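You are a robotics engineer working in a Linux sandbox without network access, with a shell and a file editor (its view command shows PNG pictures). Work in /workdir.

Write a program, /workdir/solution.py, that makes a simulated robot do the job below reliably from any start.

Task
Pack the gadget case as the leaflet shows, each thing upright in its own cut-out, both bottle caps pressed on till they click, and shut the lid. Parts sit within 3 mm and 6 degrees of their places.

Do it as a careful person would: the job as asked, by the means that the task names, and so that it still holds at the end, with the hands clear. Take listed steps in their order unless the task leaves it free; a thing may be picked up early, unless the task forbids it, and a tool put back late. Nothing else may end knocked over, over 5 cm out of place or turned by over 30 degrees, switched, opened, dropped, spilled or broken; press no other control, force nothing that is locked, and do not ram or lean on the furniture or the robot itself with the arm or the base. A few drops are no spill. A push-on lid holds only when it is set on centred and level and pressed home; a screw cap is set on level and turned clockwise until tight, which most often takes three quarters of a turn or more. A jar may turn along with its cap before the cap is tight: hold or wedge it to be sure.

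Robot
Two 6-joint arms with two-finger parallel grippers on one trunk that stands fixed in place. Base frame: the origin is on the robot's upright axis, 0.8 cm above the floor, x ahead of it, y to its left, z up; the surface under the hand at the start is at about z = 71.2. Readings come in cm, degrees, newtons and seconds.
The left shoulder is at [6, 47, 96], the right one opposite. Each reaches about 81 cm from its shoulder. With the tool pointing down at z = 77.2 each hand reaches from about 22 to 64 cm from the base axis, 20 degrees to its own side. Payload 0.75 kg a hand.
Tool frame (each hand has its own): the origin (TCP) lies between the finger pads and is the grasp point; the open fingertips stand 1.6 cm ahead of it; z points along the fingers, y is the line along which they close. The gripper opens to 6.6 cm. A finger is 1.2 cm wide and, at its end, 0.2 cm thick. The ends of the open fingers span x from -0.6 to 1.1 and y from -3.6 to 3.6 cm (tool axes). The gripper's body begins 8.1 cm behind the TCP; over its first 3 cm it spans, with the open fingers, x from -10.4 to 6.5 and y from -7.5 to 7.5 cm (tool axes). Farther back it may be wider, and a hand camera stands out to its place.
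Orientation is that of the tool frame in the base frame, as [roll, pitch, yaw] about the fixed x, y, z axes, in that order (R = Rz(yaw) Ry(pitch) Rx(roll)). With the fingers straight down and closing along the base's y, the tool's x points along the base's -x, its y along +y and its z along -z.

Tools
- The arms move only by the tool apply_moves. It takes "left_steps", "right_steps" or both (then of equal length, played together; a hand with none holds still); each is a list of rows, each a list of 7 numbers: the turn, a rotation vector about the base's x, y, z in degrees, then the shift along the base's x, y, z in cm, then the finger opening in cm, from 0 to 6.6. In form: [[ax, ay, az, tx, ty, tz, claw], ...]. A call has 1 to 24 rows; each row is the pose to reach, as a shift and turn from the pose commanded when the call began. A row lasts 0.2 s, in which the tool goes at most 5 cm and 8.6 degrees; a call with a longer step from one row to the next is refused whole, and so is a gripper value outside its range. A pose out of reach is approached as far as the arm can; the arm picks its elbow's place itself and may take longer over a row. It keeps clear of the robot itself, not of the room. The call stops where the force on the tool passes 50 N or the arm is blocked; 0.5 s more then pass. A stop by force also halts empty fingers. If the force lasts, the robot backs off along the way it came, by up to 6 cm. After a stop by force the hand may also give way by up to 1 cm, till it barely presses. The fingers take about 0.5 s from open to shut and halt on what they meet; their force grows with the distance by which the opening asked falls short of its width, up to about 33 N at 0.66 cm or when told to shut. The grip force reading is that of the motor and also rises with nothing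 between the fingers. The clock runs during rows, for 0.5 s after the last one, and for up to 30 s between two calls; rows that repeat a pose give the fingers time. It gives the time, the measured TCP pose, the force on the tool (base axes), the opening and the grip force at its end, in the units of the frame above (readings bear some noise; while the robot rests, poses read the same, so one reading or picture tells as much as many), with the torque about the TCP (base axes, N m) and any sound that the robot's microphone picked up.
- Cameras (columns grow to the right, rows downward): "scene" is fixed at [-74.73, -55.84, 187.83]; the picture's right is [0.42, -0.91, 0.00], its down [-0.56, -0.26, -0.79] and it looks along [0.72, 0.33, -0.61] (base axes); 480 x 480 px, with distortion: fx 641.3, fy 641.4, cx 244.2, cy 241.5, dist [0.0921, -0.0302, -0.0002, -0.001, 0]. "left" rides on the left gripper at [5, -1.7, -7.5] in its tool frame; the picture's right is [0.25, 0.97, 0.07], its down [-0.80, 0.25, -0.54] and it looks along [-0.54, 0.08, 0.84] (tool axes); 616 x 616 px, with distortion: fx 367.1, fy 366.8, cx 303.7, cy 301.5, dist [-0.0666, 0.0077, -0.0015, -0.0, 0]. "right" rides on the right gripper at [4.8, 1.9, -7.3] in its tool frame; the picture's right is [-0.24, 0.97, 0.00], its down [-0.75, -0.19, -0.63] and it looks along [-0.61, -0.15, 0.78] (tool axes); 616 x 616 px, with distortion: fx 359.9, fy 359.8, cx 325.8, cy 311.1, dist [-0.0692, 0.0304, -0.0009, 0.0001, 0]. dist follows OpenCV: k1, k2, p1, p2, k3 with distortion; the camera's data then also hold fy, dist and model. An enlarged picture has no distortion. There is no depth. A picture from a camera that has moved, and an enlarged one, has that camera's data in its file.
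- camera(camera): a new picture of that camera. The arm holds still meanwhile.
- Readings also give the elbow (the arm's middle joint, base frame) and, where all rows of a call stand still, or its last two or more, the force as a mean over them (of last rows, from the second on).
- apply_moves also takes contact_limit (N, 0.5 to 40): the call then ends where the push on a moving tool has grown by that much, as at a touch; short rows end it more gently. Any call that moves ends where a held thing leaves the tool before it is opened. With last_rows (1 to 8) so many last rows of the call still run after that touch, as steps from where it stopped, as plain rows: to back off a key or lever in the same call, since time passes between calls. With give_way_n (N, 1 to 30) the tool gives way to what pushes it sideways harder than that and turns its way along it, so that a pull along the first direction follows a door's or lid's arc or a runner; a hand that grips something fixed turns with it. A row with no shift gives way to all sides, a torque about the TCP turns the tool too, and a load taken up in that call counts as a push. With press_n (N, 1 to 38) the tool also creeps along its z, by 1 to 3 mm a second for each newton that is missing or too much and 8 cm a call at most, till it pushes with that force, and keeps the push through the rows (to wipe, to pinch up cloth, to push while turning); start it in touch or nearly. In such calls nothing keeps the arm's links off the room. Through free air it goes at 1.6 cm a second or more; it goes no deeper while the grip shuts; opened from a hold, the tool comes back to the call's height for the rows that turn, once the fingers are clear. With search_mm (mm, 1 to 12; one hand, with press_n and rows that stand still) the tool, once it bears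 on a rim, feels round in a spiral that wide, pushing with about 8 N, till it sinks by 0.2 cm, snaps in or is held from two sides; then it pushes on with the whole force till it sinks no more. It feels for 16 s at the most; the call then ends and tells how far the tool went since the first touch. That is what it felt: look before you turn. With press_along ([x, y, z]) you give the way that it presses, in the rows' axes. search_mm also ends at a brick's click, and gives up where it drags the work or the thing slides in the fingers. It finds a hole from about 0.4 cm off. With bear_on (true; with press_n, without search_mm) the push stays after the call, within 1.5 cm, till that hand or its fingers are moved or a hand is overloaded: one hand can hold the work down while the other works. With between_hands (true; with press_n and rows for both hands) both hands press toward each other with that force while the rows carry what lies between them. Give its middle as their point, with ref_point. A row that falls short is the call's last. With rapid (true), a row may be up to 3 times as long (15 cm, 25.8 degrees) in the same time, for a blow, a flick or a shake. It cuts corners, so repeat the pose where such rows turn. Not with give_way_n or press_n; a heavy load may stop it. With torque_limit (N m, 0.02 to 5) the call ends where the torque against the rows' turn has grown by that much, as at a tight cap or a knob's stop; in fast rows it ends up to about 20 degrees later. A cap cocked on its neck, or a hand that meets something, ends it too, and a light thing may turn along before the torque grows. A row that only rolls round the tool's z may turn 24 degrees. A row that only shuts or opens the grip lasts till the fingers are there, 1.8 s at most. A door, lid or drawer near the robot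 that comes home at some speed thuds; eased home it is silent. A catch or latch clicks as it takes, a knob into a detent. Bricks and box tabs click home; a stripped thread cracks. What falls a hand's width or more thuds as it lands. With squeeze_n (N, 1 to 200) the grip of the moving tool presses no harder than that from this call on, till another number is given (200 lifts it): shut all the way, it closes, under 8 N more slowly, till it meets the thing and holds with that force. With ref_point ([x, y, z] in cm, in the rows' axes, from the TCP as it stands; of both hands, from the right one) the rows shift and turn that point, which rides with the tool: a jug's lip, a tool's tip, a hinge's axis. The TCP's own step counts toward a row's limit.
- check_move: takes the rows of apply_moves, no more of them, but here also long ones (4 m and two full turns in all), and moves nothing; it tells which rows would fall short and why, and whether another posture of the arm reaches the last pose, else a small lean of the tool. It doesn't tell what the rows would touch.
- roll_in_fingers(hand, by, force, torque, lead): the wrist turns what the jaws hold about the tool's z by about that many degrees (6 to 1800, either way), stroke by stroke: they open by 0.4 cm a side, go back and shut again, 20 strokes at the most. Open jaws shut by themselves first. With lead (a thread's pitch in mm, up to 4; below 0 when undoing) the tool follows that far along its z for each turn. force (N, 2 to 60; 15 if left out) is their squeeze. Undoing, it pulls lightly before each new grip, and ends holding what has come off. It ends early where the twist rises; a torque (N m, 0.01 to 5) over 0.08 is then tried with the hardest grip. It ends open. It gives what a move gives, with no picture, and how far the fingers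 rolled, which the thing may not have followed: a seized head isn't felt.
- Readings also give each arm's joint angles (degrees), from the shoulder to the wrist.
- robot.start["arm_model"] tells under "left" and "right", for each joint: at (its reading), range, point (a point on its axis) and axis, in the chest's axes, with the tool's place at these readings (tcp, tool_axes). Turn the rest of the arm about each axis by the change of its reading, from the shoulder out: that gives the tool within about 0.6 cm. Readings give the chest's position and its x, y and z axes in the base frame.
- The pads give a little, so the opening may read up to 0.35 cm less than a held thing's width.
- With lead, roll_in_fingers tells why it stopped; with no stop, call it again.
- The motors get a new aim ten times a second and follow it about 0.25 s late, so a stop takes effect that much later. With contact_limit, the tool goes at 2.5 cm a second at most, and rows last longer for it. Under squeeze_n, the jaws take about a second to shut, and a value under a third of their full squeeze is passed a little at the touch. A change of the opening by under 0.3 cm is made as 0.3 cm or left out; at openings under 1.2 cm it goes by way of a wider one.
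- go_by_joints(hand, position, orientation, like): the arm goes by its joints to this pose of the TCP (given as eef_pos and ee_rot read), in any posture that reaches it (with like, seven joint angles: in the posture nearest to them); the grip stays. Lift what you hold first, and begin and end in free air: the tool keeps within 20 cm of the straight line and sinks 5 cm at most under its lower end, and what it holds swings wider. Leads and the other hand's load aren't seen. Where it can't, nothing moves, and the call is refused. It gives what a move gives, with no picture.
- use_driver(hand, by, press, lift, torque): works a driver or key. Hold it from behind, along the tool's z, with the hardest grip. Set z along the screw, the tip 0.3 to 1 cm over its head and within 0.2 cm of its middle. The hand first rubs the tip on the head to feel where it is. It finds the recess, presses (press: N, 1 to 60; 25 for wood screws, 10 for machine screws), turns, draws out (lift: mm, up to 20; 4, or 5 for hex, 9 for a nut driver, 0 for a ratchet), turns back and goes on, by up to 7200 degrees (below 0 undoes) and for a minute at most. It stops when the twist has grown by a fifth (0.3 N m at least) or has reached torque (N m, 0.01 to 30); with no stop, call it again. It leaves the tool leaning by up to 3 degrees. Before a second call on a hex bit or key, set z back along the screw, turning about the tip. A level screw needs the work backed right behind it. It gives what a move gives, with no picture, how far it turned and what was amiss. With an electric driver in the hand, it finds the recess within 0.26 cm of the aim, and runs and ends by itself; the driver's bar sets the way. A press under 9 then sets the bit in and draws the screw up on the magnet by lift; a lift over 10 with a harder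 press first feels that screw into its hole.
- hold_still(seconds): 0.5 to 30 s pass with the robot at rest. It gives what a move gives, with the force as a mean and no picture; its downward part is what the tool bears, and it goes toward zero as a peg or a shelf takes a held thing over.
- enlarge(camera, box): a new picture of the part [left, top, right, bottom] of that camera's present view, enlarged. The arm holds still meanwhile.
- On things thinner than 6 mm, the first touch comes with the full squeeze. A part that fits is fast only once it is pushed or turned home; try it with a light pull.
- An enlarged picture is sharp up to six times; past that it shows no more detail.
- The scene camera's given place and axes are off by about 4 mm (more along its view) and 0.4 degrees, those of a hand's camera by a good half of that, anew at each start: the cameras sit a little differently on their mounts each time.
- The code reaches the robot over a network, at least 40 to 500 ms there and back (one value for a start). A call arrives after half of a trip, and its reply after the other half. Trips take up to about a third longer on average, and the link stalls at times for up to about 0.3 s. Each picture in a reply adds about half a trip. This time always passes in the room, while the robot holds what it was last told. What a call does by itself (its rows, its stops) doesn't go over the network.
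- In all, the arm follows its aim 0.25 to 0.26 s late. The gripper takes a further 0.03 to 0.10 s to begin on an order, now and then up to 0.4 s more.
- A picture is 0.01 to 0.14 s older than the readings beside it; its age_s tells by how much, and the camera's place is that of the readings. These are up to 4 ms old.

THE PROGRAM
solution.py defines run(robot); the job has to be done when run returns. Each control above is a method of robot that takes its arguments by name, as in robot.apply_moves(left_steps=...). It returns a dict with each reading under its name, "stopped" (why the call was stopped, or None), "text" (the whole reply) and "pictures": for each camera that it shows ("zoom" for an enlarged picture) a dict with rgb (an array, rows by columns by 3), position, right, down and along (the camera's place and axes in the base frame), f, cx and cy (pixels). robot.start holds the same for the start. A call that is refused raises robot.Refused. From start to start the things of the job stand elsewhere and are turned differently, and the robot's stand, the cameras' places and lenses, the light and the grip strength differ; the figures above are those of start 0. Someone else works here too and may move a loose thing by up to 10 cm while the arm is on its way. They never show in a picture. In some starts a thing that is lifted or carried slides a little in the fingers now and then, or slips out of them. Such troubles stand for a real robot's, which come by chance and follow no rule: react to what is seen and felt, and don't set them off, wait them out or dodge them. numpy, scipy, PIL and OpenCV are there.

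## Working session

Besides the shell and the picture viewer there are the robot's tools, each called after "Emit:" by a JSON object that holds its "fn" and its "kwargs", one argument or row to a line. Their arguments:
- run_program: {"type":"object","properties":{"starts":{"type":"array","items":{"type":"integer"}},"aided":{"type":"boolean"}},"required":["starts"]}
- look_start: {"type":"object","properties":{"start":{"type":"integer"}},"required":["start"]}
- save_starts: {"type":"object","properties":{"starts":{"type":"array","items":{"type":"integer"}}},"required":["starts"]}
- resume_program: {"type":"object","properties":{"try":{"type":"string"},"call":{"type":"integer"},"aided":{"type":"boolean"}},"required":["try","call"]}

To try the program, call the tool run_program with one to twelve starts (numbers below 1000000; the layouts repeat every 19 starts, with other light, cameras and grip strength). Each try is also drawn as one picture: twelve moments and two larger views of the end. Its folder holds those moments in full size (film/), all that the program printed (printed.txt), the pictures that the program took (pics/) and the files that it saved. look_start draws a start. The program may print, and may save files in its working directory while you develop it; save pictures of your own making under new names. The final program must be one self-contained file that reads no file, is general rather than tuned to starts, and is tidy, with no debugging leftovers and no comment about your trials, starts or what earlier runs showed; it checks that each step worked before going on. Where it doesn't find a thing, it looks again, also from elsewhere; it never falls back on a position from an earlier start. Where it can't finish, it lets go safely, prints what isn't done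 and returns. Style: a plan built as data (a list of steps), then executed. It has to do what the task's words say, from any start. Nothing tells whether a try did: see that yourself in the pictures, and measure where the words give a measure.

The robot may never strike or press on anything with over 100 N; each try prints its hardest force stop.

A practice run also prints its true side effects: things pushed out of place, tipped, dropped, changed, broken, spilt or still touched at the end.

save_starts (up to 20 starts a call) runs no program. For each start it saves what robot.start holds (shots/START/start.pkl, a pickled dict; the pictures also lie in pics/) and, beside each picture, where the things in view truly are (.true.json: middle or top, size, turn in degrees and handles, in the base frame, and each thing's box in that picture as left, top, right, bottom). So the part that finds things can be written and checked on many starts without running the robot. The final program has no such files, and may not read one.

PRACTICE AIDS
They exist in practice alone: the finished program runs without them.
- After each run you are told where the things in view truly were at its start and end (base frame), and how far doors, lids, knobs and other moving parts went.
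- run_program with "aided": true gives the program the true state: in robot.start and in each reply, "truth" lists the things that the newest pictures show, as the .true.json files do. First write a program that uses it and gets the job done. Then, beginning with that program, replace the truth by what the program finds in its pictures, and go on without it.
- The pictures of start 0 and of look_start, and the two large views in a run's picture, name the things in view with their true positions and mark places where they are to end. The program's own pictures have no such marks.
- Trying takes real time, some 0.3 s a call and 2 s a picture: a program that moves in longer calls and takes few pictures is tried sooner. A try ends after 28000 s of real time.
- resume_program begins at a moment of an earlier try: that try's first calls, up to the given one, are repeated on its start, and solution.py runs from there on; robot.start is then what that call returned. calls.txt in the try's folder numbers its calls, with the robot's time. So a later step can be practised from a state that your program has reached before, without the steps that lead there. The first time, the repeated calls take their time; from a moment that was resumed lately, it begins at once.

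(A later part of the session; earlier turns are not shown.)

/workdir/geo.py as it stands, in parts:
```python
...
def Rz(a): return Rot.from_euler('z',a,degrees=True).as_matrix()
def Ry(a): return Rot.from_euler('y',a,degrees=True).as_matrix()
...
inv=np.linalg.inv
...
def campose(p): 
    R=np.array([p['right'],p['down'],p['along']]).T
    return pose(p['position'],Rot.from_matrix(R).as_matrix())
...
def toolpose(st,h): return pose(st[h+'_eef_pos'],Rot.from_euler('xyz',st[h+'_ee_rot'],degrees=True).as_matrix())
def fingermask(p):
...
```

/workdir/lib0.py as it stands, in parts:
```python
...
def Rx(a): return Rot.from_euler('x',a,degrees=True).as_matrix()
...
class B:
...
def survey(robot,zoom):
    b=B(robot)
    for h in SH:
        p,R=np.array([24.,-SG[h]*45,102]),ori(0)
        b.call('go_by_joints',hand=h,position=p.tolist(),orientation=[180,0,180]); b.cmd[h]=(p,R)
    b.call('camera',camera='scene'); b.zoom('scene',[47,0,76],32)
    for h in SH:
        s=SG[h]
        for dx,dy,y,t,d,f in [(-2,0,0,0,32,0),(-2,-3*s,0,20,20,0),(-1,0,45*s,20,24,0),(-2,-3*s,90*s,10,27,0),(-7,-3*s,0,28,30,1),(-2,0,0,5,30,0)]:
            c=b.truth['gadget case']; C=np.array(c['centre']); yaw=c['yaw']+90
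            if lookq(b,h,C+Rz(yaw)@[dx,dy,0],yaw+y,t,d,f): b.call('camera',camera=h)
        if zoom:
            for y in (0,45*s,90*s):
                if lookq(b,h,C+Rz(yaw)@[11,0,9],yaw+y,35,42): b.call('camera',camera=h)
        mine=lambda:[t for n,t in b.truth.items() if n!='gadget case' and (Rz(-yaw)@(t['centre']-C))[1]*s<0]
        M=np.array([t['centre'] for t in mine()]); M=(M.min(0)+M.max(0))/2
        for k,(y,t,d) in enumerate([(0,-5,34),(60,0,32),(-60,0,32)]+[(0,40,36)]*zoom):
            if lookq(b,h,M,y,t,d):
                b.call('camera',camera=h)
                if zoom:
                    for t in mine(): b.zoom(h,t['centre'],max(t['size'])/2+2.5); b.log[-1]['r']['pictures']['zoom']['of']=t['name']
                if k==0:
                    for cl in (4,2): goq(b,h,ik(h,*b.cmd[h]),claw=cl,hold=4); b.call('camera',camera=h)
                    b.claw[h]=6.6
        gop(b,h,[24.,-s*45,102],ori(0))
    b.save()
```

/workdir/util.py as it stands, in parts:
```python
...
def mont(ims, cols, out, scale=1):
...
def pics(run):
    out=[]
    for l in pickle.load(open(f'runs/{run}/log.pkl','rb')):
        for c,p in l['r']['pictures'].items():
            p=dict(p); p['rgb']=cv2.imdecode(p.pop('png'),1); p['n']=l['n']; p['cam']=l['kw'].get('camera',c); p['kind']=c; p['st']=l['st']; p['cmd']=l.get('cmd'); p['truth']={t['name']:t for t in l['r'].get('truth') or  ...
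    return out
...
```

```bash
mkdir -p /workdir/src && cd /workdir && cat > src/a_geometry.py <<'E'
"""Packs the gadget case as its leaflet shows and shuts the lid.

Things are found by fitting the outlines of their shapes to the hand cameras' pictures.
Sightings of the case also calibrate the arms. Units are cm, degrees and newtons; a twist
is a small motion (shift, rotation vector in radians).
"""
import math
from collections import namedtuple
from itertools import product

import cv2
import numpy as np
from numpy.linalg import inv, norm
from scipy.spatial.transform import Rotation


class Trouble(Exception):
    """A step has not worked."""


# ---------------------------------------------------------------- geometry

def pose(x=0., y=0., z=0., yaw=0., pitch=0., roll=0.):
    """The rigid transform with this shift and the turn Rz(yaw) Ry(pitch) Rx(roll)."""
    (ca, sa), (cb, sb), (cc, sc) = ((math.cos(a), math.sin(a))
                                    for a in map(math.radians, (yaw, pitch, roll)))
    return np.array([[ca * cb, ca * sb * sc - sa * cc, ca * sb * cc + sa * sc, x],
                     [sa * cb, sa * sb * sc + ca * cc, sa * sb * cc - ca * sc, y],
                     [-sb, cb * sc, cb * cc, z],
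                     [0, 0, 0, 1]])


def moved(frame, points):
    return points @ frame[:3, :3].T + frame[:3, 3]


def raised(frame, height):
    return pose(z=height) @ frame


def twist(motion):
    """The transform of a twist, or the transforms of a stack of them."""
    motion = np.array(motion, float)
    frame = np.tile(np.eye(4), motion.shape[:-1] + (1, 1))
    frame[..., :3, :3] = Rotation.from_rotvec(motion[..., 3:]).as_matrix()
    frame[..., :3, 3] = motion[..., :3]
    return frame


def untwist(frame):
    return np.r_[frame[:3, 3], Rotation.from_matrix(frame[:3, :3]).as_rotvec()]


def adjoint(frame):
    """Takes twists that are given in a frame to that frame's parent."""
    turn, shift = frame[:3, :3], frame[:3, 3]
    return np.block([[turn, np.cross(shift, turn.T).T], [np.zeros((3, 3)), turn]])


def spread(frame, shift, turn, axes=None):
    """Covariance of a pose that is off by so many cm and degrees (by default in room axes)."""
    axes = pose(*frame[:3, 3]) if axes is None else axes
    sigma = np.r_[np.ones(3) * shift, np.radians(np.ones(3) * turn)]
    root = adjoint(inv(frame) @ axes) * sigma
    return root @ root.T


def heading(frame):
    return math.degrees(math.atan2(-frame[0, 1], frame[1, 1]))


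def lean(frame):
    return math.degrees(math.acos(np.clip(frame[2, 2], -1, 1)))


def ring(size, radius, z, at=(0, 0), inset=0.):
    """A level rectangle with round corners, counter-clockwise."""
    half = np.maximum(np.array(size[:2]) / 2 - inset, 0.01)
    radius = np.clip(radius - inset, 0.01, half.min())
    arc = np.linspace(0, math.pi / 2, 7 if radius > 0.45 else 3)
    angle = np.concatenate([arc + k * math.pi / 2 for k in range(4)])
    corner = np.repeat([(1, 1), (-1, 1), (-1, -1), (1, -1)], len(arc), 0) * (half - radius)
    flat = corner + radius * np.c_[np.cos(angle), np.sin(angle)] + at
    return np.c_[flat, np.full(len(flat), z)]


def along(loop, spacing):
    """Evenly spaced points on a closed line, and the line's direction at each."""
    step = np.roll(loop, -1, 0) - loop
    length = norm(step, axis=1) + 1e-9
    end = np.cumsum(length)
    count = max(8, int(end[-1] / spacing))
    way = (np.arange(count) + 0.5) * end[-1] / count
    k = np.searchsorted(end, way)
    direction = step[k] / length[k, None]
    return loop[k] + direction * (way - end[k] + length[k])[:, None], direction


FACET_AXES = np.array([pose(yaw=yaw, pitch=pitch)[:3, :3] for yaw, pitch in
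                       [(0, 0), (0, 180), *product(np.arange(0, 360, 22.5), (45, 90, 135))]])
FACETS = FACET_AXES[:, :, 2].T.copy()


class Solid:
    """A convex piece of a body."""

    def __init__(self, points):
        self.points = np.array(points, float)
        self.support = (self.points @ FACETS).max(0)

    def silhouette(self, eye):
        rays = (self.points - eye) @ FACET_AXES[np.argmax(eye @ FACETS - self.support)]
        flat = rays[:, :2] / np.maximum(-rays[:, 2:], 1e-3)
        return self.points[cv2.convexHull(flat.astype(np.float32), returnPoints=False)[:, 0]]

    def hides(self, eye, points, margin):
        """Which of the points are behind or inside the solid, grown by the margin."""
        rate = (eye - points) @ FACETS + 1e-9
        cut = (self.support + margin - points @ FACETS) / rate
        return np.where(rate < 0, cut, 0).max(1) < np.where(rate > 0, cut, 1).min(1)


def prism(size, radius, profile, at=(0, 0)):
    """A solid made of rings; the profile lists each ring's (inset, height)."""
    return Solid(np.concatenate([ring(size, radius, z, at, inset) for inset, z in profile]))


def block(size, low, high, at=(0, 0), radius=0.):
    return prism(size, radius, [(0, low), (0, high)], at)


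def pebble(size, low, high, radius, at=(0, 0)):
    """A box with all its edges rounded."""
    arc = [(radius * (1 - math.cos(a)), radius * (1 - math.sin(a)))
           for a in np.linspace(0, math.pi / 2, 5)]
    return prism(size, radius, [(i, z) for i, d in arc for z in (low + d, high - d)], at)


def drum(width, low, high, bevel=(0, 0)):
    """A cylinder whose top edge is bevelled by (inset, height)."""
    return prism((width, width), width / 2, [(0, low), (0, high - bevel[1]), (bevel[0], high)])
E
cat > src/b_bodies.py <<'E'
# ---------------------------------------------------------------- the things' shapes

# side: +1 where the outside of the line is the lighter, -1 where it is the darker, else 0.
# owner: a solid that cannot hide the line. through: openings that the sight must pass.
Line = namedtuple("Line", "loop side weight owner through", defaults=(0, 1., None, ()))
Edges = namedtuple("Edges", "points directions side weight")


class Body:
    """A rigid shape with its origin in the middle of its foot. All share one scale."""

    scale = 0.96
    spacing = 0.35

    def __init__(self, name, solids, creases=()):
        self.name, self.solids, self.creases = name, solids, creases
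        self.parent = self.local = None

    @property
    def pose(self):
        return self.local if self.parent is None else self.parent.pose @ self.local

    def put(self, frame, parent=None):
        """Notes where the body is (None: unknown) and what it rides on."""
        self.parent = parent
        self.local = frame if parent is None else inv(parent.pose) @ frame

    def sized(self, frame):
        return frame * (self.scale, self.scale, self.scale, 1)

    def lines(self, eye):
        return ([Line(solid.silhouette(eye), owner=solid) for solid in self.solids]
                + [Line(loop, weight=0.3) for loop in self.creases])

    def edges(self, frame, eye, others=()):
        """Points on the lines that show from the eye when the body stands at the frame."""
        own_eye = moved(inv(self.sized(frame)), eye)
        lines = self.lines(own_eye)
        samples = [along(line.loop, self.spacing) for line in lines]
        points, directions = (np.concatenate(column) for column in zip(*samples))
        source = np.repeat(range(len(lines)), [len(p) for p, _ in samples])
        shown = np.ones(len(points), bool)
        for k, line in enumerate(lines):
            for opening in line.through:
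                shown[source == k] &= opening.hides(own_eye, 2 * samples[k][0] - own_eye, 0.005)
        for solid in self.solids:
            owned = np.array([line.owner is solid for line in lines])[source]
            shown &= owned | ~solid.hides(own_eye, points, -0.04)
        for other in others:
            back = inv(other.sized(other.pose))
            for solid in other.solids:
                there = moved(back @ self.sized(frame), points[shown])
                shown[shown] = ~solid.hides(moved(back, eye), there, 0.03)
        side, weight = np.array([(line.side, line.weight) for line in lines])[source[shown]].T
        return Edges(points[shown] * self.scale, directions[shown], side, weight)


class Thing(Body):
    """Something to pack. Its axes are those of the case when it is packed."""

    def __init__(self, name, colour, solids, crease=None, is_round=False):
        points = np.concatenate([solid.points for solid in solids])
        super().__init__(name, solids, [] if crease is None else [crease])
        self.colour, self.is_round = colour, is_round
        self.size = np.ptp(points, axis=0)


def box_thing(name, colour, size, radius, *more):
    crease = ring(size, radius, size[2] - 0.2 * radius, inset=0.35 * radius)
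    return Thing(name, colour, [pebble(size, 0, size[2], radius), *more], crease)


def round_thing(name, colour, top, *solids):
    crease = ring((top[0], top[0]), top[0], top[1])
    return Thing(name, colour, list(solids), crease, is_round=True)


class CutOut:
    """A light-floored hole with a bevelled mouth in a slab of dark foam."""

    def __init__(self, thing, foam, x, y, floor):
        self.thing, self.foam, self.place = thing, foam, np.array([x, y, floor])
        self.top = foam.points[:, 2].max()
        radius, play = (thing.size[0] / 2, 0.055) if thing.is_round else (-1, 0.07)
        self.rings = [ring(thing.size, radius, z, (x, y), -wider) for z, wider in
                      ((floor, play), (self.top - 0.2, play), (self.top, play + 0.2))]
        self.openings = [Solid(loop) for loop in self.rings]

    def lines(self):
        light = [Line(loop, -1, 1., self.foam, self.openings[:k] + self.openings[k + 1:])
                 for k, loop in enumerate(self.rings)]
        return light + [Line(self.rings[1], 0, 0.15, self.foam, self.openings[2:]),
                        Line(self.rings[2], 0, 0.15, self.foam)]


class Holder(Body):
    """A dark body with cut-outs: the case or its insert."""

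    spacing = 0.45
    colour, is_round = None, False

    def __init__(self, name, hull, solids, creases, cut_outs, handle=None):
        super().__init__(name, solids, creases)
        self.hull, self.cut_outs, self.handle = hull, cut_outs, handle
        self.size = np.ptp(np.concatenate([solid.points for solid in solids]), axis=0)

    def lines(self, eye):
        lines = [Line(self.hull.silhouette(eye), 1, 0.6, self.hull)]
        lines += [Line(loop, weight=0.2) for loop in self.creases]
        if self.handle:
            lines.append(Line(self.handle.silhouette(eye), owner=self.handle))
        for cut_out in self.cut_outs:
            if cut_out.thing.parent is not self:
                lines += cut_out.lines()
        return lines


def make_things():
    mouse = prism((8.4, 5.2), 2.1, [(0, 0), (0, 1.9), (0.3, 2.25), (1.2, 2.65), (2.2, 2.8)])
    things = [
        box_thing("battery bank", (40, 175, 190), (8.4, 4.2, 2.4), 0.4),
        box_thing("folding charger", (235, 235, 230), (5.8, 3.6, 2.6), 0.4),
        box_thing("fast charger", (240, 205, 30), (4.2, 2.8, 2.6), 0.35),
        Thing("mouse", (150, 150, 155), [mouse]),
        round_thing("cologne", (215, 115, 40), (3, 4.9),
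                    drum(3, 0, 5.3, (0.4, 0.4)), drum(1.2, 5.3, 6.5, (0.15, 0.3))),
        round_thing("lip balm", (235, 155, 175), (1.9, 6.5), drum(1.9, 0, 6.6, (0.05, 0.05))),
        box_thing("adaptor", (50, 165, 75), (3.2, 3.2, 5.2), 0.3),
        round_thing("flashlight", (195, 35, 35), (2.2, 6.8),
                    drum(2.4, 0, 5.2), drum(2.7, 5.2, 6.8)),
        box_thing("mist bottle", (55, 85, 165), (2.2, 3.6, 5), 0.3, drum(1.3, 5, 6.2, (0.15, 0.3))),
        box_thing("earbud case", (140, 90, 180), (5.8, 4.4, 2.4), 0.9),
        box_thing("card reader", (220, 220, 220), (5.6, 2.2, 2), 0.15),
        round_thing("cable reel", (225, 215, 180), (4.2, 2),
                    drum(4.4, 0, 2, (0.2, 0.2)), drum(1.8, 2, 2.25)),
        box_thing("mint tin", (130, 70, 30), (5, 3, 2), 0.4),
        round_thing("gold cap", (215, 170, 70), (2, 1.65), drum(2.2, 0, 1.7, (0.15, 0.15))),
        round_thing("blue cap", (50, 75, 160), (1.7, 1.65), drum(1.9, 0, 1.7, (0.15, 0.15)))]
    return {thing.name: thing for thing in things}


def make_case(things):
    size = (19.2, 26.8)
    front, back = block((10.1, 26.1), 0, 1.5, (-4.2, 0)), block((8.1, 26.1), 0, 2.7, (5.2, 0))
    divider = block((0.36, 26), 0, 4.45, (1, 0))
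    walls = [block((0.34, 25.6), 0, 4.85, (x, 0)) for x in (-9.39, 9.39)]
    walls += [block((18, 0.34), 0, 4.85, (0, y)) for y in (-13.19, 13.19)]
    posts = [block((1, 1), 0, 3.5, at) for at in product((-8.7, 0.3), (-12.5, 12.5))]
    rows = [(front, -4.19, {"battery bank": 8.85, "folding charger": 2.91,
                            "fast charger": -2.33, "mouse": -8.37}),
            (back, 5.2, {"cologne": 9.99, "lip balm": 5.085, "adaptor": 0.285,
                         "flashlight": -4.89, "mist bottle": -9.81})]
    cut_outs = [CutOut(things[name], foam, x, y, 0.4)
                for foam, x, row in rows for name, y in row.items()]
    creases = [ring((0.36, 26), 0, 4.45, (1, 0)), ring(size, 0.82, 4.95, inset=0.38)]
    return Holder("case", block(size, 0, 4.6, radius=0.82), [front, back, divider] + walls + posts,
                  creases, cut_outs)


def make_insert(things):
    foam = block((9.85, 25.83), 0.3, 1.4)
    tab = pebble((4, 0.9), 1.1, 4, 0.3, (0, 0))
    row = {"earbud case": 9.3, "card reader": 4.4, "cable reel": -4.2, "mint tin": -9.9}
    cut_outs = [CutOut(things[name], foam, 0, y, 0.3) for name, y in row.items()]
    return Holder("insert", foam, [foam, tab], [], cut_outs, tab)
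E
cat > src/c_vision.py <<'E'
# ---------------------------------------------------------------- seeing

# pose: the fit. information, pull: the picture's own cost round that pose, d'Id - 2 pull'd.
# match: how much of the outline in view lies on edges. seen: how much outline is in view.
Fit = namedtuple("Fit", "pose covariance information pull match seen")
OPPONENT = np.float32([[1 / 3, 1 / 3, 1 / 3], [0.6, -0.6, 0], [0.35, 0.35, -0.7]])


def lookup(image, pixels):
    grid = pixels.astype(np.float32).reshape(len(pixels), -1, 2)
    values = cv2.remap(image, grid, None, cv2.INTER_LINEAR, borderMode=cv2.BORDER_REPLICATE)
    return values.reshape(pixels.shape[:-1] + image.shape[2:])


class View:
    """A picture, freed of its distortion, with the camera's pose."""

    def __init__(self, picture, camera):
        self.camera = camera
        self.lens = np.array([[picture["f"], 0, picture["cx"]],
                              [0, picture.get("fy", picture["f"]), picture["cy"]], [0, 0, 1.]])
        height, width = picture["rgb"].shape[:2]
        grid = cv2.initUndistortRectifyMap(self.lens, np.array(picture.get("dist", [0.] * 5)),
                                           None, self.lens, (width, height), cv2.CV_32FC1)
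        self.rgb = cv2.remap(np.float32(picture["rgb"]), *grid, cv2.INTER_CUBIC,
                             borderMode=cv2.BORDER_REPLICATE).clip(0, 255)
        self.tones = cv2.transform(self.rgb, OPPONENT)
        self.open = np.pad(np.ones((height - 8, width - 8), np.float32), 4)
        self.maps = {}

    @property
    def eye(self):
        return self.camera[:3, 3]

    def project(self, frame, points):
        rays = moved(inv(self.camera) @ frame, points)
        return rays[..., :2] / np.maximum(rays[..., 2:], 0.3) * np.diag(self.lens)[:2] + self.lens[:2, 2]

    def cover(self, frame, solids, margin):
        """Leaves out the part of the picture that these solids fill."""
        for solid in solids:
            hull = cv2.convexHull(self.project(frame, solid.points).astype(np.int32))
            cv2.fillConvexPoly(self.open, hull, 0)
            cv2.polylines(self.open, [hull], True, 0, 2 * margin)

    def pixels_per_cm(self, frame, points):
        return self.lens[0, 0] / np.median(norm(moved(frame, points) - self.eye, axis=1))

    def normals(self, frame, edges):
        """Where the edges lie in the picture, and their outward normals there."""
        pixels = self.project(frame, edges.points)
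        ahead = self.project(frame, edges.points + 0.01 * edges.directions) - pixels
        ahead /= norm(ahead, axis=1, keepdims=True) + 1e-9
        return pixels, np.c_[-ahead[:, 1], ahead[:, 0]]

    def evidence(self, step):
        """Shrunk maps of how likely an edge is: 16 ways of getting lighter, 8 of changing."""
        if step not in self.maps:
            tones, free = (cv2.resize(image, None, fx=1 / step, fy=1 / step,
                                      interpolation=cv2.INTER_AREA)
                           for image in (self.tones, self.open))
            gx, gy = (cv2.Scharr(tones, -1, k, 1 - k, scale=1 / 32) for k in (1, 0))
            xx, xy, yy = ((a * b) @ np.ones(3, np.float32) for a, b in ((gx, gx), (gx, gy), (gy, gy)))
            total = np.sqrt(xx + yy)
            ridge = np.maximum(total - 0.9 * cv2.GaussianBlur(total, (0, 0), 1.2), 0) ** 2
            free = np.float32(free > 0.99)
            strength = free * ridge / (ridge + 1)
            maps = np.empty((24,) + free.shape, np.float32)
            for k in range(8):
                c, s = math.cos(k * math.pi / 8), math.sin(k * math.pi / 8)
                aligned = (c * c * xx + 2 * c * s * xy + s * s * yy) / (xx + yy + 1e-3)
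                edge = strength * np.clip(4 * aligned - 2.85, 0, 1)
                lighter = c * gx[..., 0] + s * gy[..., 0] > 0
                maps[k] = cv2.GaussianBlur(edge * lighter, (0, 0), 1.1)
                maps[k + 16] = cv2.GaussianBlur(edge, (0, 0), 1.1)
                maps[k + 8] = maps[k + 16] - maps[k]
            self.maps[step] = (np.minimum(1.7 * maps, 1) - 0.2) * free
        return self.maps[step]

    def scores(self, frame, edges, poses, tolerance):
        """How well edges that were made for the frame suit each of many poses near it."""
        if len(edges.points) < 5:
            return np.zeros(len(poses))
        wanted = tolerance * self.pixels_per_cm(frame, edges.points) / 1.4
        step = min((1, 1.5, 2, 3, 4, 6, 8, 12), key=lambda s: abs(math.log(s / wanted)))
        maps = self.evidence(step)
        normal = self.normals(frame, edges)[1]
        way = np.round(np.arctan2(normal[:, 1], normal[:, 0]) * 8 / math.pi).astype(np.int32)
        layer = np.where(edges.side == 0, 16 + way % 8, (way + 8 * (edges.side < 0)) % 16)
        shrink = np.array([[1, 0, 0.5], [0, 1, 0.5], [0, 0, step]])
        cameras = np.float32(shrink @ self.lens @ inv(self.camera)[:3] @ poses)
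        points = np.float32(np.c_[edges.points, np.ones(len(layer))].T)
        u, v, w = (cameras[:, k] @ points for k in range(3))
        w = 1 / np.maximum(w, 0.1)
        height, width = maps.shape[1:]
        row, column = (np.int32(np.clip(a * w, 0, n - 1)) for a, n in ((v, height), (u, width)))
        values = maps.take((np.int32(layer) * height + row) * width + column)
        return values @ np.float32(edges.weight / edges.weight.sum())

    def hunt(self, body, frame, covariance, others):
        """A rough pose: the best of random ones, drawn ever closer together."""
        random = np.random.default_rng(0)
        root = np.linalg.cholesky(covariance + 1e-12 * np.eye(6))
        edges = body.edges(frame, self.eye, others)
        if len(edges.points) < 5:
            return frame
        draws = random.normal(size=(3000, 6)) * 1.2
        shifts = [moved(t, edges.points) - edges.points for t in twist(draws[:20] @ root.T)]
        tolerance = min(0.6, 0.5 * np.std(shifts) + 0.05)
        for _ in range(3 + int(tolerance / 0.09)):
            poses = frame @ twist(draws @ root.T)
            score = self.scores(frame, edges, poses, tolerance) - 0.003 * (draws ** 2).sum(1)
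            best = draws[np.argsort(-score)[:40]]
            jitter = random.multivariate_normal(np.zeros(6), 0.5 * np.cov(best.T), 500)
            draws = np.r_[best, best[random.integers(0, 20, 500)] + jitter]
            tolerance = max(0.75 * tolerance, min(tolerance, 0.12))
        return frame @ twist(root @ best[0])

    def offsets(self, pixels, normal, side, grain, reach):
        """The way along each normal to the likeliest edge, and how clear that edge is."""
        steps = np.arange(-reach - 1.5, reach + 1.6, 0.5)
        across = pixels[:, None] + grain * steps[:, None] * normal[:, None]
        lengthwise = grain * np.c_[normal[:, 1], -normal[:, 0]][:, None]
        tones = cv2.GaussianBlur(self.tones, (0, 0), 0.65 * grain)
        profile = np.mean([lookup(tones, across + k * lengthwise) for k in (-2.4, -1.2, 0, 1.2, 2.4)], 0)
        slope = 2 * np.gradient(profile, axis=1)
        change = norm(slope, axis=2)
        peak = ((change > np.roll(change, 1, 1)) & (change >= np.roll(change, -1, 1))
                & (abs(steps) <= reach) & (slope[..., 0] * side[:, None] >= 0))
        appeal = peak * change ** 0.7 * np.exp(-1.4 * (steps / reach) ** 2)
        best = appeal.argmax(1).clip(1, len(steps) - 2)
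        a, b, c = (change[np.arange(len(best)), best + k] for k in (-1, 0, 1))
        between = np.clip(0.25 * (a - c) / np.minimum(a - 2 * b + c, -1e-6), -0.25, 0.25)
        return grain * (steps[best] + between), peak.any(1) * b ** 3 / (b ** 3 + 8)

    def fit(self, body, guess, covariance, others=()):
        """The pose near the guess at which the body's outline lies on the picture's edges."""
        frame = self.hunt(body, guess, covariance, others)
        prior = inv(covariance + 1e-12 * np.eye(6))
        for reach in (4, 2.5):
            edges = body.edges(frame, self.eye, others)
            if len(edges.points):
                shown = lookup(self.open, self.project(frame, edges.points)) > 0.99
                edges = Edges(*(column[shown] for column in edges))
            seen = edges.weight.sum() * body.spacing
            if seen < 1.5:
                return Fit(guess, covariance, np.zeros((6, 6)), np.zeros(6), 0., 0.)
            grain = max(1., 0.045 * self.pixels_per_cm(frame, edges.points))
            for _ in range(3):
                pixels, normal = self.normals(frame, edges)
                offset, clear = self.offsets(pixels, normal, edges.side, grain, reach)
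                rate = np.array([((self.project(frame @ nudge, edges.points) - pixels) * normal).sum(1)
                                 for nudge in twist(1e-4 * np.eye(6))]) / 1e-4
                trust = edges.weight * clear / (1 + (2 * offset / (grain * reach)) ** 2) ** 2
                trust /= (0.7 * grain) ** 2 * (1 + trust.sum() / 60)
                information, pull = rate * trust @ rate.T, rate * trust @ offset
                change = np.linalg.solve(information + prior, pull - prior @ untwist(inv(guess) @ frame))
                frame = frame @ twist(change)
        hits = clear * np.exp(-0.5 * ((offset - change @ rate) / grain) ** 2)
        return Fit(frame, inv(information + prior), information, pull - information @ change,
                   np.average(hits, weights=edges.weight), seen)
E
cat > dev.py <<'E'
import glob
from util import *
import geo
for f in sorted(glob.glob('/workdir/src/[a-y]_*.py')): exec(compile(open(f).read(),f,'exec'))
np.set_printoptions(precision=3,suppress=True,linewidth=170)
TN={'mini battery bank':'battery bank','travel mouse':'mouse','cologne bottle':'cologne','travel adaptor':'adaptor','mini flashlight':'flashlight','body mist bottle':'mist bottle','cologne cap':'gold cap','mist cap':'blue cap','foam insert':'insert','gadget case':'case'}
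def tpose(t): return pose(*t['centre'][:2],t['foot_top_z'][0],t['yaw']+90)
def draw(v,items,crop=None,size=300,gamma=.7):
    """items: (body,pose,others)"""
    E=[(b.edges(T,v.eye,o),T) for b,T,o in items]
    if crop:
        uv=v.project(items[0][0].sized(items[0][1]),np.concatenate([s.points for s in items[0][0].solids])).clip(0,len(v.rgb));c=(uv.min(0)+uv.max(0))/2;h=np.ptp(uv,axis=0).max()/2*crop+4
    else: c=np.array(v.rgb.shape[:2])/2;h=c[0]
    k=size/2/h;M=np.array([[-k,0,k*c[0]+size/2],[0,-k,k*c[1]+size/2]])
    im=cv2.warpAffine((255*(v.rgb/255)**gamma*(1-(1-v.open[...,None])*[.25,.25,0])).astype(np.uint8),M,(size,size),flags=cv2.INTER_CUBIC)
    for e,T in E:
        for u,s,w in zip(v.project(T,e.points)@M[:,:2].T+M[:,2],e.side,e.weight):
            if abs(u).max()<1e4: cv2.circle(im,tuple((u*16).astype(int)),14,(0,255,0) if w<.5 else (255,0,255) if s==0 else (255,0,0),-1,cv2.LINE_AA,4)
    return im
E
cat > t1.py <<'E'
from dev import *
import time
th=make_things();case=make_case(th);ims=[]
for run,sc,ns in (('006_start1',.9633,range(6,70)),('007_start9',1.,[*range(6,24),*range(74,90)])):
  Body.scale=sc
  for p in pics(run):
    if p['n'] not in ns or p['kind']=='zoom' or p['cam']=='scene': continue
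    v=View(p,geo.campose(p));v.open*=1-geo.fingermask(p);T=tpose(p['truth']['gadget case']);t0=time.time()
    W=geo.toolpose(p['st'],p['cam'])@pose(z=-20)
    f=v.fit(case,T,spread(T,.7,2.5,W))
    E=T@inv(f.pose);print(p['n'],p['cam'][0],'%.2f %.0f %.2fs'%(f.match,f.seen,time.time()-t0),np.degrees(untwist(E)[3:]).round(1),end=' | ')
    if p['n'] in (12,44,46,76): ims.append(draw(v,[(case,f.pose,())],size=600))
mont(ims[:4],2,'tmp/a.png')
E
rm tmp/*.png; python t1.py
```

```text
10 l 0.77 188 0.26s [-0.1 -1.1  0.9] | 12 l 0.74 75 0.13s [-0.5 -1.3  0.1] | 14 l 0.72 63 0.13s [-0.7 -1.4 -0.3] | 16 l 0.68 71 0.20s [-0.7 -1.3  0.1] | 18 l 0.67 30 0.14s [-0.4 -0.9 -0. ] | 20 l 0.67 29 0.15s [-0.8 -0.8  0.2] | 22 l 0.77 99 0.16s [-0.7 -1.1  0.3] | 24 l 0.69 113 0.18s [-0.1 -1.   0.6] | 26 l 0.67 167 0.19s [-0.3 -1.5  0.8] | 28 l 0.74 178 0.23s [-0.  -1.4  1.1] | 31 l 0.69 204 0.21s [-1.3 -1.3  0.3] | 33 l 0.64 140 0.16s [-1.5 -1.  -0.2] | 35 l 0.67 115 0.14s [-1.5 -0.8 -0.4] | 37 l 0.68 198 0.22s [-1.2 -1.2  0.3] | 42 r 0.75 157 0.17s [ 3.4  0.4 -1.9] | 44 r 0.73 75 0.14s [ 3.7  0.  -2.4] | 46 r 0.67 56 0.14s [ 3.9  0.3 -2.1] | 48 r 0.68 71 0.14s [ 4.   0.8 -1.7] | 50 r 0.64 32 0.15s [ 3.9  0.7 -1.8] | 52 r 0.64 32 0.14s [ 3.7  0.1 -2.7] | 54 r 0.78 95 0.16s [ 3.7  0.4 -2.5] | 56 r 0.82 106 0.17s [ 2.6 -0.4 -3.5] | 58 r 0.76 153 0.27s [ 3.1 -0.5 -2.6] | 60 r 0.74 180 0.25s [ 3.2  0.3 -2.3] | 63 r 0.72 190 0.33s [ 3.9  0.9 -1.4] | 65 r 0.69 135 0.18s [ 4.2  1.1 -1.4] | 67 r 0.70 112 0.19s [ 4.2  1.3 -1.2] | 69 r 0.72 192 0.25s [ 3.9  0.9 -1.4] | 6 l 0.78 177 0.28s [-2.8  3.5  0.2] | 8 l 0.82 112 0.15s [-2.6  3.4  3.2] | 10 l 0.79 154 0.16s [-2.8  2.7  3.5] | 12 l 0.82 194 0.29s [-3.9  2.7  3.1] | 14 l 0.80 170 0.21s [-1.7  4.3  2.9] | 17 l 0.78 182 0.21s [-2.9  3.6  0.6] | 19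 l 0.75 144 0.20s [-0.9  4.1  0.7] | 21 l 0.75 144 0.20s [-2.8  3.4  2.2] | 23 l 0.66 131 0.20s [-5.2 -0.5  2.1] | 74 r 0.79 167 0.21s [-0.  -2.1  3.2] | 76 r 0.81 116 0.16s [-0.3 -2.1  3.6] | 78 r 0.78 148 0.18s [ 0.1 -2.9  3.3] | 80 r 0.81 176 0.31s [ 0.5 -2.5  2.7] | 82 r 0.81 186 0.23s [-0.  -1.2  3.9] | 85 r 0.78 166 0.22s [-0.  -2.1  3.3] | 87 r 0.76 122 0.23s [-0.8 -2.   3.3] | 89 r 0.84 155 0.24s [-0.8 -3.1  2.3] | 
```

View /workdir/tmp/a.png

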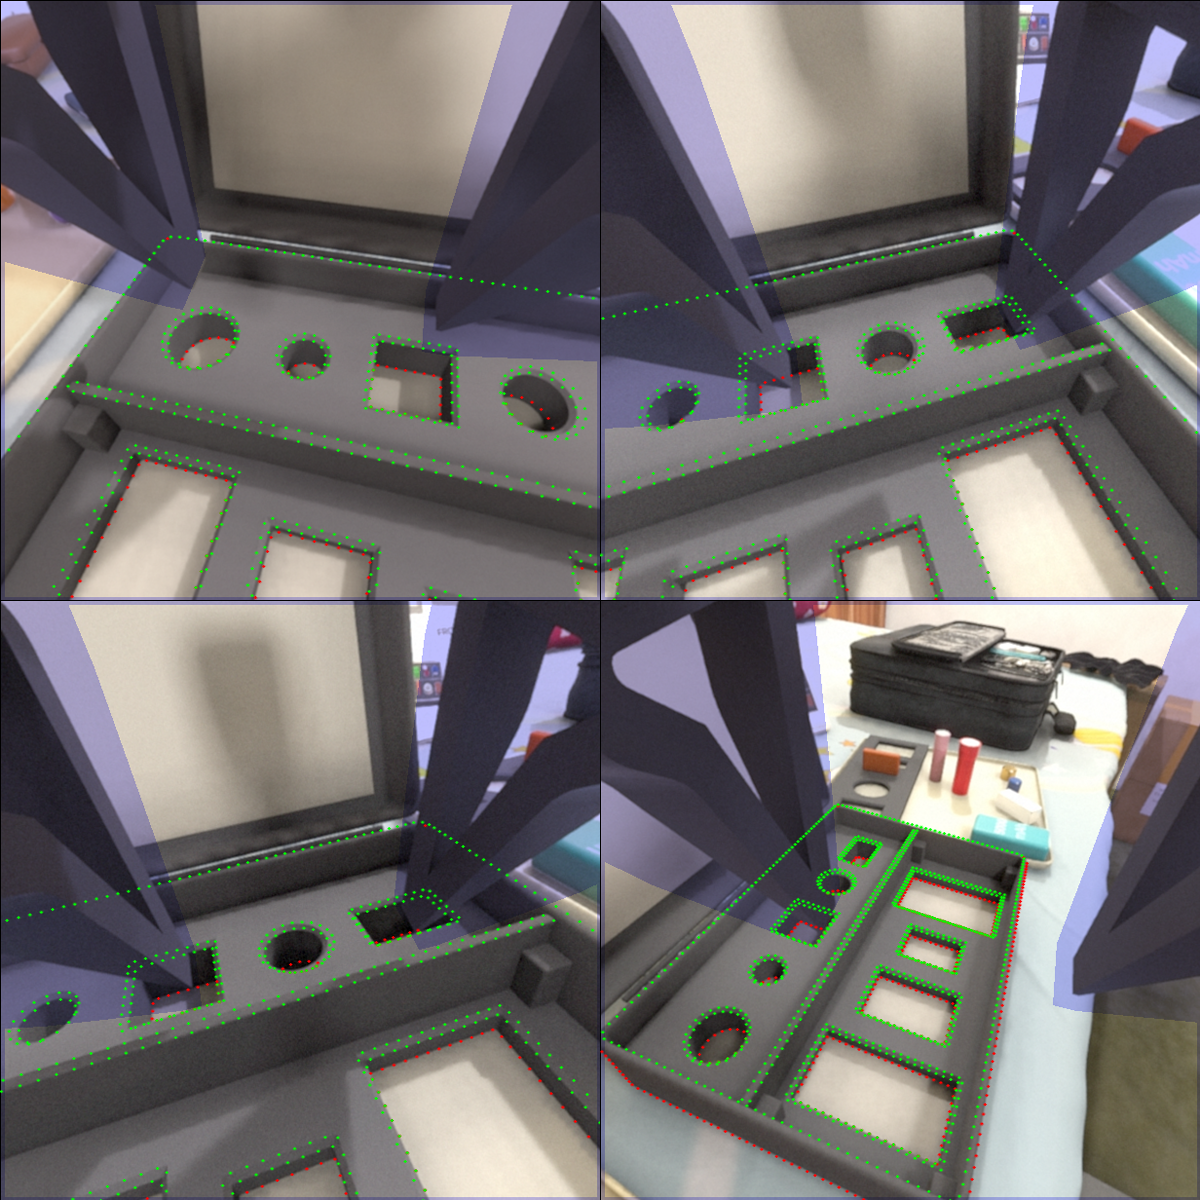

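```bash
cd /workdir && python - <<'E'
s=open('src/b_bodies.py').read()
s=s.replace('# owner: a solid that cannot hide the line.','# owners: solids that cannot hide the line.').replace('"loop side weight owner through", defaults=(0, 1., None, ())','"loop side weight owners through", defaults=(0, 1., (), ())')
s=s.replace('owner=solid','owners=[solid]').replace('line.owner is solid','solid in line.owners').replace('1., self.foam,','1., [self.foam],').replace('0.15, self.foam','0.15, [self.foam]').replace('0.6, self.hull)','0.6, self.solids)').replace('owner=self.handle','owners=[self.handle]')
open('src/b_bodies.py','w').write(s)
E
cat > src/d_arm.py <<'E'
# ---------------------------------------------------------------- the arms

UPPER_ARM, ELBOW_BEND, FOREARM, HAND = 30.585, 11.227, 30., 19.974
JOINT_RANGE = np.array([(-170, -100, 21, -170, -100, -172), (170, 68.5, 170, 170, 122, 172)])
FINGERS_DOWN = pose(pitch=180)
WIDE_OPEN = 6.6
# How far readings are apt to be off. Joints: offsets, give per N m, play (degrees);
# then twists of the shoulder's stand and of the camera's mount.
ERROR_SIZES = np.r_[0.6, 1, 1, 2, 2, 2, 0, 0.2, 0.3, 1.5, 1.5, 2, 0, 0, 0, 0.4, 0.4, 0.4,
                    0.4, 0.4, 0.4, 0.005, 0.005, 0, 0.08, 0.08, 0.08, 0.004, 0.004, 0.004]


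class Linkage:
    """An arm's geometry, both as it is read and as it truly stands."""

    def __init__(self, side, mount):
        self.side, self.mount = side, mount
        self.shoulder = pose(6, 47 * side, 96)
        self.errors = np.zeros(len(ERROR_SIZES))

    def frames(self, q):
        """The frames at the six joints, then the tool's."""
        waist = self.shoulder @ pose(yaw=-self.side * q[0])
        upper = waist @ pose(pitch=q[1] + ELBOW_BEND)
        elbow = upper @ pose(z=UPPER_ARM, pitch=q[2] - ELBOW_BEND)
        roll = elbow @ pose(z=FOREARM, yaw=-self.side * q[3])
        wrist = roll @ pose(pitch=q[4])
        hand = wrist @ pose(yaw=-self.side * q[5])
        return np.array([waist, upper, elbow, roll, wrist, hand, hand @ pose(z=HAND)])

    def screws(self, frames):
        """The twist of a turn by one radian, a column for each joint."""
        axes = frames[range(6), :3, [2, 1, 1, 2, 1, 2]]
        axes[[0, 3, 5]] *= -self.side
        return np.c_[np.cross(frames[:6, :3, 3], axes), axes].T

    def gravity(self, q):
        """The torque of the arm's weight on each joint, in N m."""
        frames = self.frames(q)
        at = frames[:, :3, 3]
        centres = np.array([(at[1] + 2 * at[2]) / 3, (at[2] + at[3]) / 2,
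                            moved(frames[6], np.array([-1.5, 0, -11]))])
        masses = (np.arange(6) <= np.c_[[1, 2, 5]]) * np.c_[[0.8, 0.75, 0.85]]
        screws = self.screws(frames)
        rise = screws[2] + centres[:, 1:2] * screws[3] - centres[:, :1] * screws[4]
        return -0.0981 * (masses * rise).sum(0)

    def angles(self, tool):
        """The joint angles at which the tool reads this pose, reaching as far as they can."""
        x, y, z = (tool - self.shoulder)[:3, 3] - HAND * tool[:3, 2]
        span = np.clip(math.hypot(x, y, z), 5, UPPER_ARM + FOREARM - 1e-3)
        waist, dip = np.degrees([math.atan2(y, x), math.atan2(math.hypot(x, y), z)])
        up, down = (math.degrees(math.acos((a * a + span * span - b * b) / (2 * a * span)))
                    for a, b in ((UPPER_ARM, FOREARM), (FOREARM, UPPER_ARM)))
        hand = pose(yaw=waist, pitch=dip + down)[:3, :3].T @ tool[:3, :3]
        roll, spin = np.degrees(np.arctan2([hand[1, 2], hand[2, 1]], [hand[0, 2], -hand[2, 0]]))
        return np.array([-self.side * waist, dip - up - ELBOW_BEND, up + down + ELBOW_BEND,
                         -self.side * roll, lean(hand), -self.side * spin])

    def bending(self, q):
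        """How the joints' errors add to their readings."""
        torque = self.gravity(q)
        return np.c_[np.eye(6), np.diag(torque), np.diag(np.tanh(torque * (1, 1, 1, 20, 20, 100)))]

    def true_frames(self, q):
        stand = self.shoulder @ twist(self.errors[18:24]) @ inv(self.shoulder)
        return stand @ self.frames(q + self.bending(q) @ self.errors[:18])

    def camera(self, q):
        return self.true_frames(q)[6] @ self.mount @ twist(self.errors[24:])

    def camera_rates(self, q):
        """The camera's twist for each of the errors."""
        return np.c_[self.screws(self.true_frames(q)) @ np.radians(self.bending(q)),
                     adjoint(self.shoulder), adjoint(self.camera(q))]

    def solve(self, tool):
        """The readings at which the tool truly has this pose."""
        stand = self.shoulder @ twist(self.errors[18:24]) @ inv(self.shoulder)
        q = self.angles(inv(stand) @ tool)
        return q - self.bending(q - self.errors[:6]) @ self.errors[:18]


def in_range(q, margin=0):
    return bool(np.all((q > JOINT_RANGE[0] + margin) & (q < JOINT_RANGE[1] - margin)))


class Calibration:
    """The arms' errors, the things' scale and the bed's height that suit all sightings best.

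    An anchor is a place (x, y, yaw) where a body stood still while it was sighted."""

    def __init__(self, arms):
        self.arms = arms
        self.sizes = np.r_[0.03, 1.5, ERROR_SIZES, ERROR_SIZES]
        self.expected = np.r_[0.96, 72, 0 * ERROR_SIZES, 0 * ERROR_SIZES]
        self.values = self.expected.copy()
        self.sightings = []
        Body.scale = self.values[0]

    @property
    def bed(self):
        return self.values[1]

    def new_anchor(self, frame):
        place = np.r_[frame[:2, 3], heading(frame)]
        self.sizes = np.r_[self.sizes, 5, 5, 20]
        self.expected, self.values = np.r_[self.expected, place], np.r_[self.values, place]
        return len(self.values) - 3

    def anchored(self, anchor, height=0.):
        x, y, yaw = self.values[anchor:anchor + 3]
        return pose(x, y, self.bed + height, yaw)

    def share(self, arm):
        first = 2 + self.arms.index(arm) * len(ERROR_SIZES)
        return slice(first, first + len(ERROR_SIZES))

    def add(self, arm, q, fit, anchor, height=0.):
        """Takes in the fit of a level body that stands so high over the bed."""
        jitter = spread(fit.pose, 0.03, 0.1, arm.true_frames(q)[5])
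        soften = inv(np.eye(6) + fit.information @ jitter)
        self.sightings.append((arm, q, inv(arm.camera(q)) @ fit.pose, Body.scale, anchor, height,
                               soften @ fit.information, soften @ fit.pull))
        for _ in range(3):
            self.improve()

    def improve(self):
        normal = np.eye(len(self.values))
        slope = (self.expected - self.values) / np.maximum(self.sizes, 1e-9)
        for arm, q, sighted, scale, anchor, height, information, pull in self.sightings:
            place = self.anchored(anchor, height)
            foreseen = inv(arm.camera(q)) @ place
            foreseen[:3, 3] *= scale / Body.scale
            miss = untwist(inv(sighted) @ foreseen)
            rates = np.zeros((6, len(self.values)))
            rates[:3, 0] = inv(foreseen)[:3, 3] / Body.scale
            rates[2, 1], rates[5, anchor + 2] = 1, math.radians(1)
            rates[:2, anchor:anchor + 2] = place[:2, :2].T
            rates[:, self.share(arm)] = -adjoint(inv(place)) @ arm.camera_rates(q)
            rates *= self.sizes
            trust = (1 + miss @ information @ miss / 20) ** -0.5
            normal += trust * rates.T @ information @ rates
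            slope += trust * rates.T @ (pull - information @ miss)
        self.values = self.values + self.sizes * np.linalg.solve(normal, slope)
        Body.scale = self.values[0]
        for arm in self.arms:
            arm.errors = self.values[self.share(arm)]
E
cat > shapefit.py <<'E'
from dev import *
from scipy.spatial import cKDTree
def shapefit(make,par,obs,free=None,reaches=(6,5,4,3,2.5,2.5,2.5),sig=.3,bias=False):
    """obs: dicts v,T(guess),cov,others,arg. Poses are marginalised."""
    free=free or list(par);p0=dict(par);bs=0.
    for o in obs:
        Body.scale=o.get('s',1.);o['P']=o['v'].fit(make(par,*o.get('arg',())),o['T'],o['cov'],o.get('others',())).pose
    for reach in reaches:
        n=len(free)+1;A=np.eye(n)/sig**2;b=np.r_[[p0[k]-par[k] for k in free],0]/sig**2;R=[]
        for o in obs:
            Body.scale=o.get('s',1.);v,T=o['v'],o['P'];B=make(par,*o.get('arg',()));e=B.edges(T,v.eye,o.get('others',()))
            if len(e.points)<5: continue
            e=Edges(*(c[lookup(v.open,v.project(T,e.points))>.99] for c in e))
            if len(e.points)<5: continue
            px,nm=v.normals(T,e);g=max(1,.045*v.pixels_per_cm(T,e.points));off,cl=v.offsets(px,nm,e.side,g,reach);off=off-bs*e.side
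            w=e.weight*cl/(1+(2*off/g/reach)**2)**2/(.7*g)**2/2;R.append((w*(off/g)**2).sum()/(w.sum()+1e-9))
            def dense(q):
                Bq=make(q,*o.get('arg',()));return [along(l.loop,.04) for l in Bq.lines(moved(inv(Bq.sized(T)),v.eye))]
            D0=dense(par);src=np.argmin([cKDTree(d[0]).query(e.points/B.scale)[0] for d in D0],0)
            def dist(D):
                out=np.zeros(len(px))
                for k in set(src):
                    u,m=v.normals(T,Edges(D[k][0]*B.scale,D[k][1],0,0));i=cKDTree(u).query(px[src==k])[1];out[src==k]=((u[i]-px[src==k])*m[i]).sum(1)
                return out
            d0=dist(D0);F=np.array([(dist(dense({**par,k:par[k]+.02}))-d0)/.02 for k in free]+[e.side*bias])
            J=np.array([((v.project(T@t,e.points)-px)*nm).sum(1) for t in twist(1e-4*np.eye(6))])/1e-4
            pr=inv(o['cov']+1e-12*np.eye(6));H=inv(J*w@J.T+pr);C=J*w@F.T;ee=J*w@off-pr@untwist(inv(o['T'])@T)
            A+=F*w@F.T-C.T@H@C;b+=F*w@off-C.T@H@ee;o['k']=(H,C,ee)
        x=np.linalg.solve(A,b);bs+=x[-1]
        for k,d in zip(free,x): par[k]+=d
        for o in obs:
            if 'k' in o: H,C,ee=o.pop('k');o['P']=o['P']@twist(H@(ee-C@x))
    print(' '.join(f'{k}={par[k]:.2f}({s:.2f})' for k,s in zip(free,np.sqrt(np.diag(inv(A))))),'bias %.2f rms %.2f'%(bs,np.sqrt(np.median(R))),len(obs))
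    return par
E
cat > t2.py <<'E'
from shapefit import *
class F(Body):
    scale=1;spacing=.15
    def lines(s,eye): return [Line(x.silhouette(eye),1,1.,[x]) for x in s.solids[:2]]
def make(p,w):
    tip=[(x,y,z) for z,x0,x1,t,i in((p['z'],p['xa'],p['xb'],p['t0'],p['i0']),(-3.,p['xc'],p['xd'],p['t1'],p['i1'])) for x in(x0,x1) for y in(i,t)]
    base=[(x,y,z) for z,x0,x1,t in((-2.2,-1.8,2.2,1.7),(-4,-2.2,3.4,2.3),(-6,-2.4,3.2,2.4),(-8,-2,2,2.4)) for x in(x0,x1) for y in(-.1,t)]
    return F('f',[Solid((np.array(P)+(0,w/2,0))*(1,s,1)) for P in(tip,base) for s in(1,-1)])
obs=[]
def add(p,st,h):
    M=inv(geo.toolpose(st,h))@geo.campose(p);obs.append(dict(v=View(p,M),T=np.eye(4),cov=spread(np.eye(4),.25,.25,M),arg=(st[h+'_grip_width'],)))
for s in range(20):
    st=pickle.load(open(f'shots/{s}/start.pkl','rb'))
    for h in('left','right'):
        add(st['pictures'][h],st,h);L=Linkage(1 if h=='left' else -1,None);d=abs(L.angles(geo.toolpose(st,h))-np.delete(st[h+'_joint angles'],2)).max()
        if d>.2: print('ik',s,h,d)
for p in pics('007_start9'):
    if p['n'] in(25,36,38,91,99,101): add(p,p['st'],p['cam'])
par=dict(z=1.6,xa=-.4,xb=.8,t0=.2,xc=-1.6,xd=2.1,t1=1.6,i0=0.,i1=0.)
for k in range(2): shapefit(make,par,obs,bias=True)
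d=np.array([o['P'][:3,3] for o in obs]);print(d.mean(0),d.std(0));print(d[-6:],d[18:20],d[2:4])
mont([draw(o['v'],[(make(par,*o['arg']),o['P'],())],size=420) for o in obs[-6::2]+obs[:3]],3,'tmp/a.png')
E
rm tmp/*.png; time python t2.py
```

```text
ik 14 right 0.21002873325240046
z=1.69(0.08) xa=-0.19(0.05) xb=0.80(0.04) t0=0.14(0.03) xc=-1.76(0.07) xd=1.78(0.04) t1=2.07(0.10) i0=-0.02(0.03) i1=0.37(0.03) bias 0.31 rms 0.24 46
z=1.55(0.06) xa=-0.12(0.04) xb=0.84(0.04) t0=0.16(0.02) xc=-1.72(0.04) xd=1.78(0.03) t1=2.09(0.05) i0=-0.00(0.02) i1=0.43(0.02) bias 0.49 rms 0.18 46
[ 0.006  0.02  -0.003] [0.222 0.24  0.337]
[[-0.116 -0.2    0.198]
 [-0.114 -0.196  0.182]
 [-0.05  -0.217  0.049]
 [-0.028  0.536 -0.563]
 [-0.11   0.215  0.02 ]
 [-0.115  0.192  0.037]] [[-0.097 -0.193  0.182]
 [-0.289  0.018  0.407]] [[-0.386 -0.171  0.325]
 [ 0.053  0.229 -0.269]]
real	0m17.358s
user	0m16.331s
sys	0m1.145s
```

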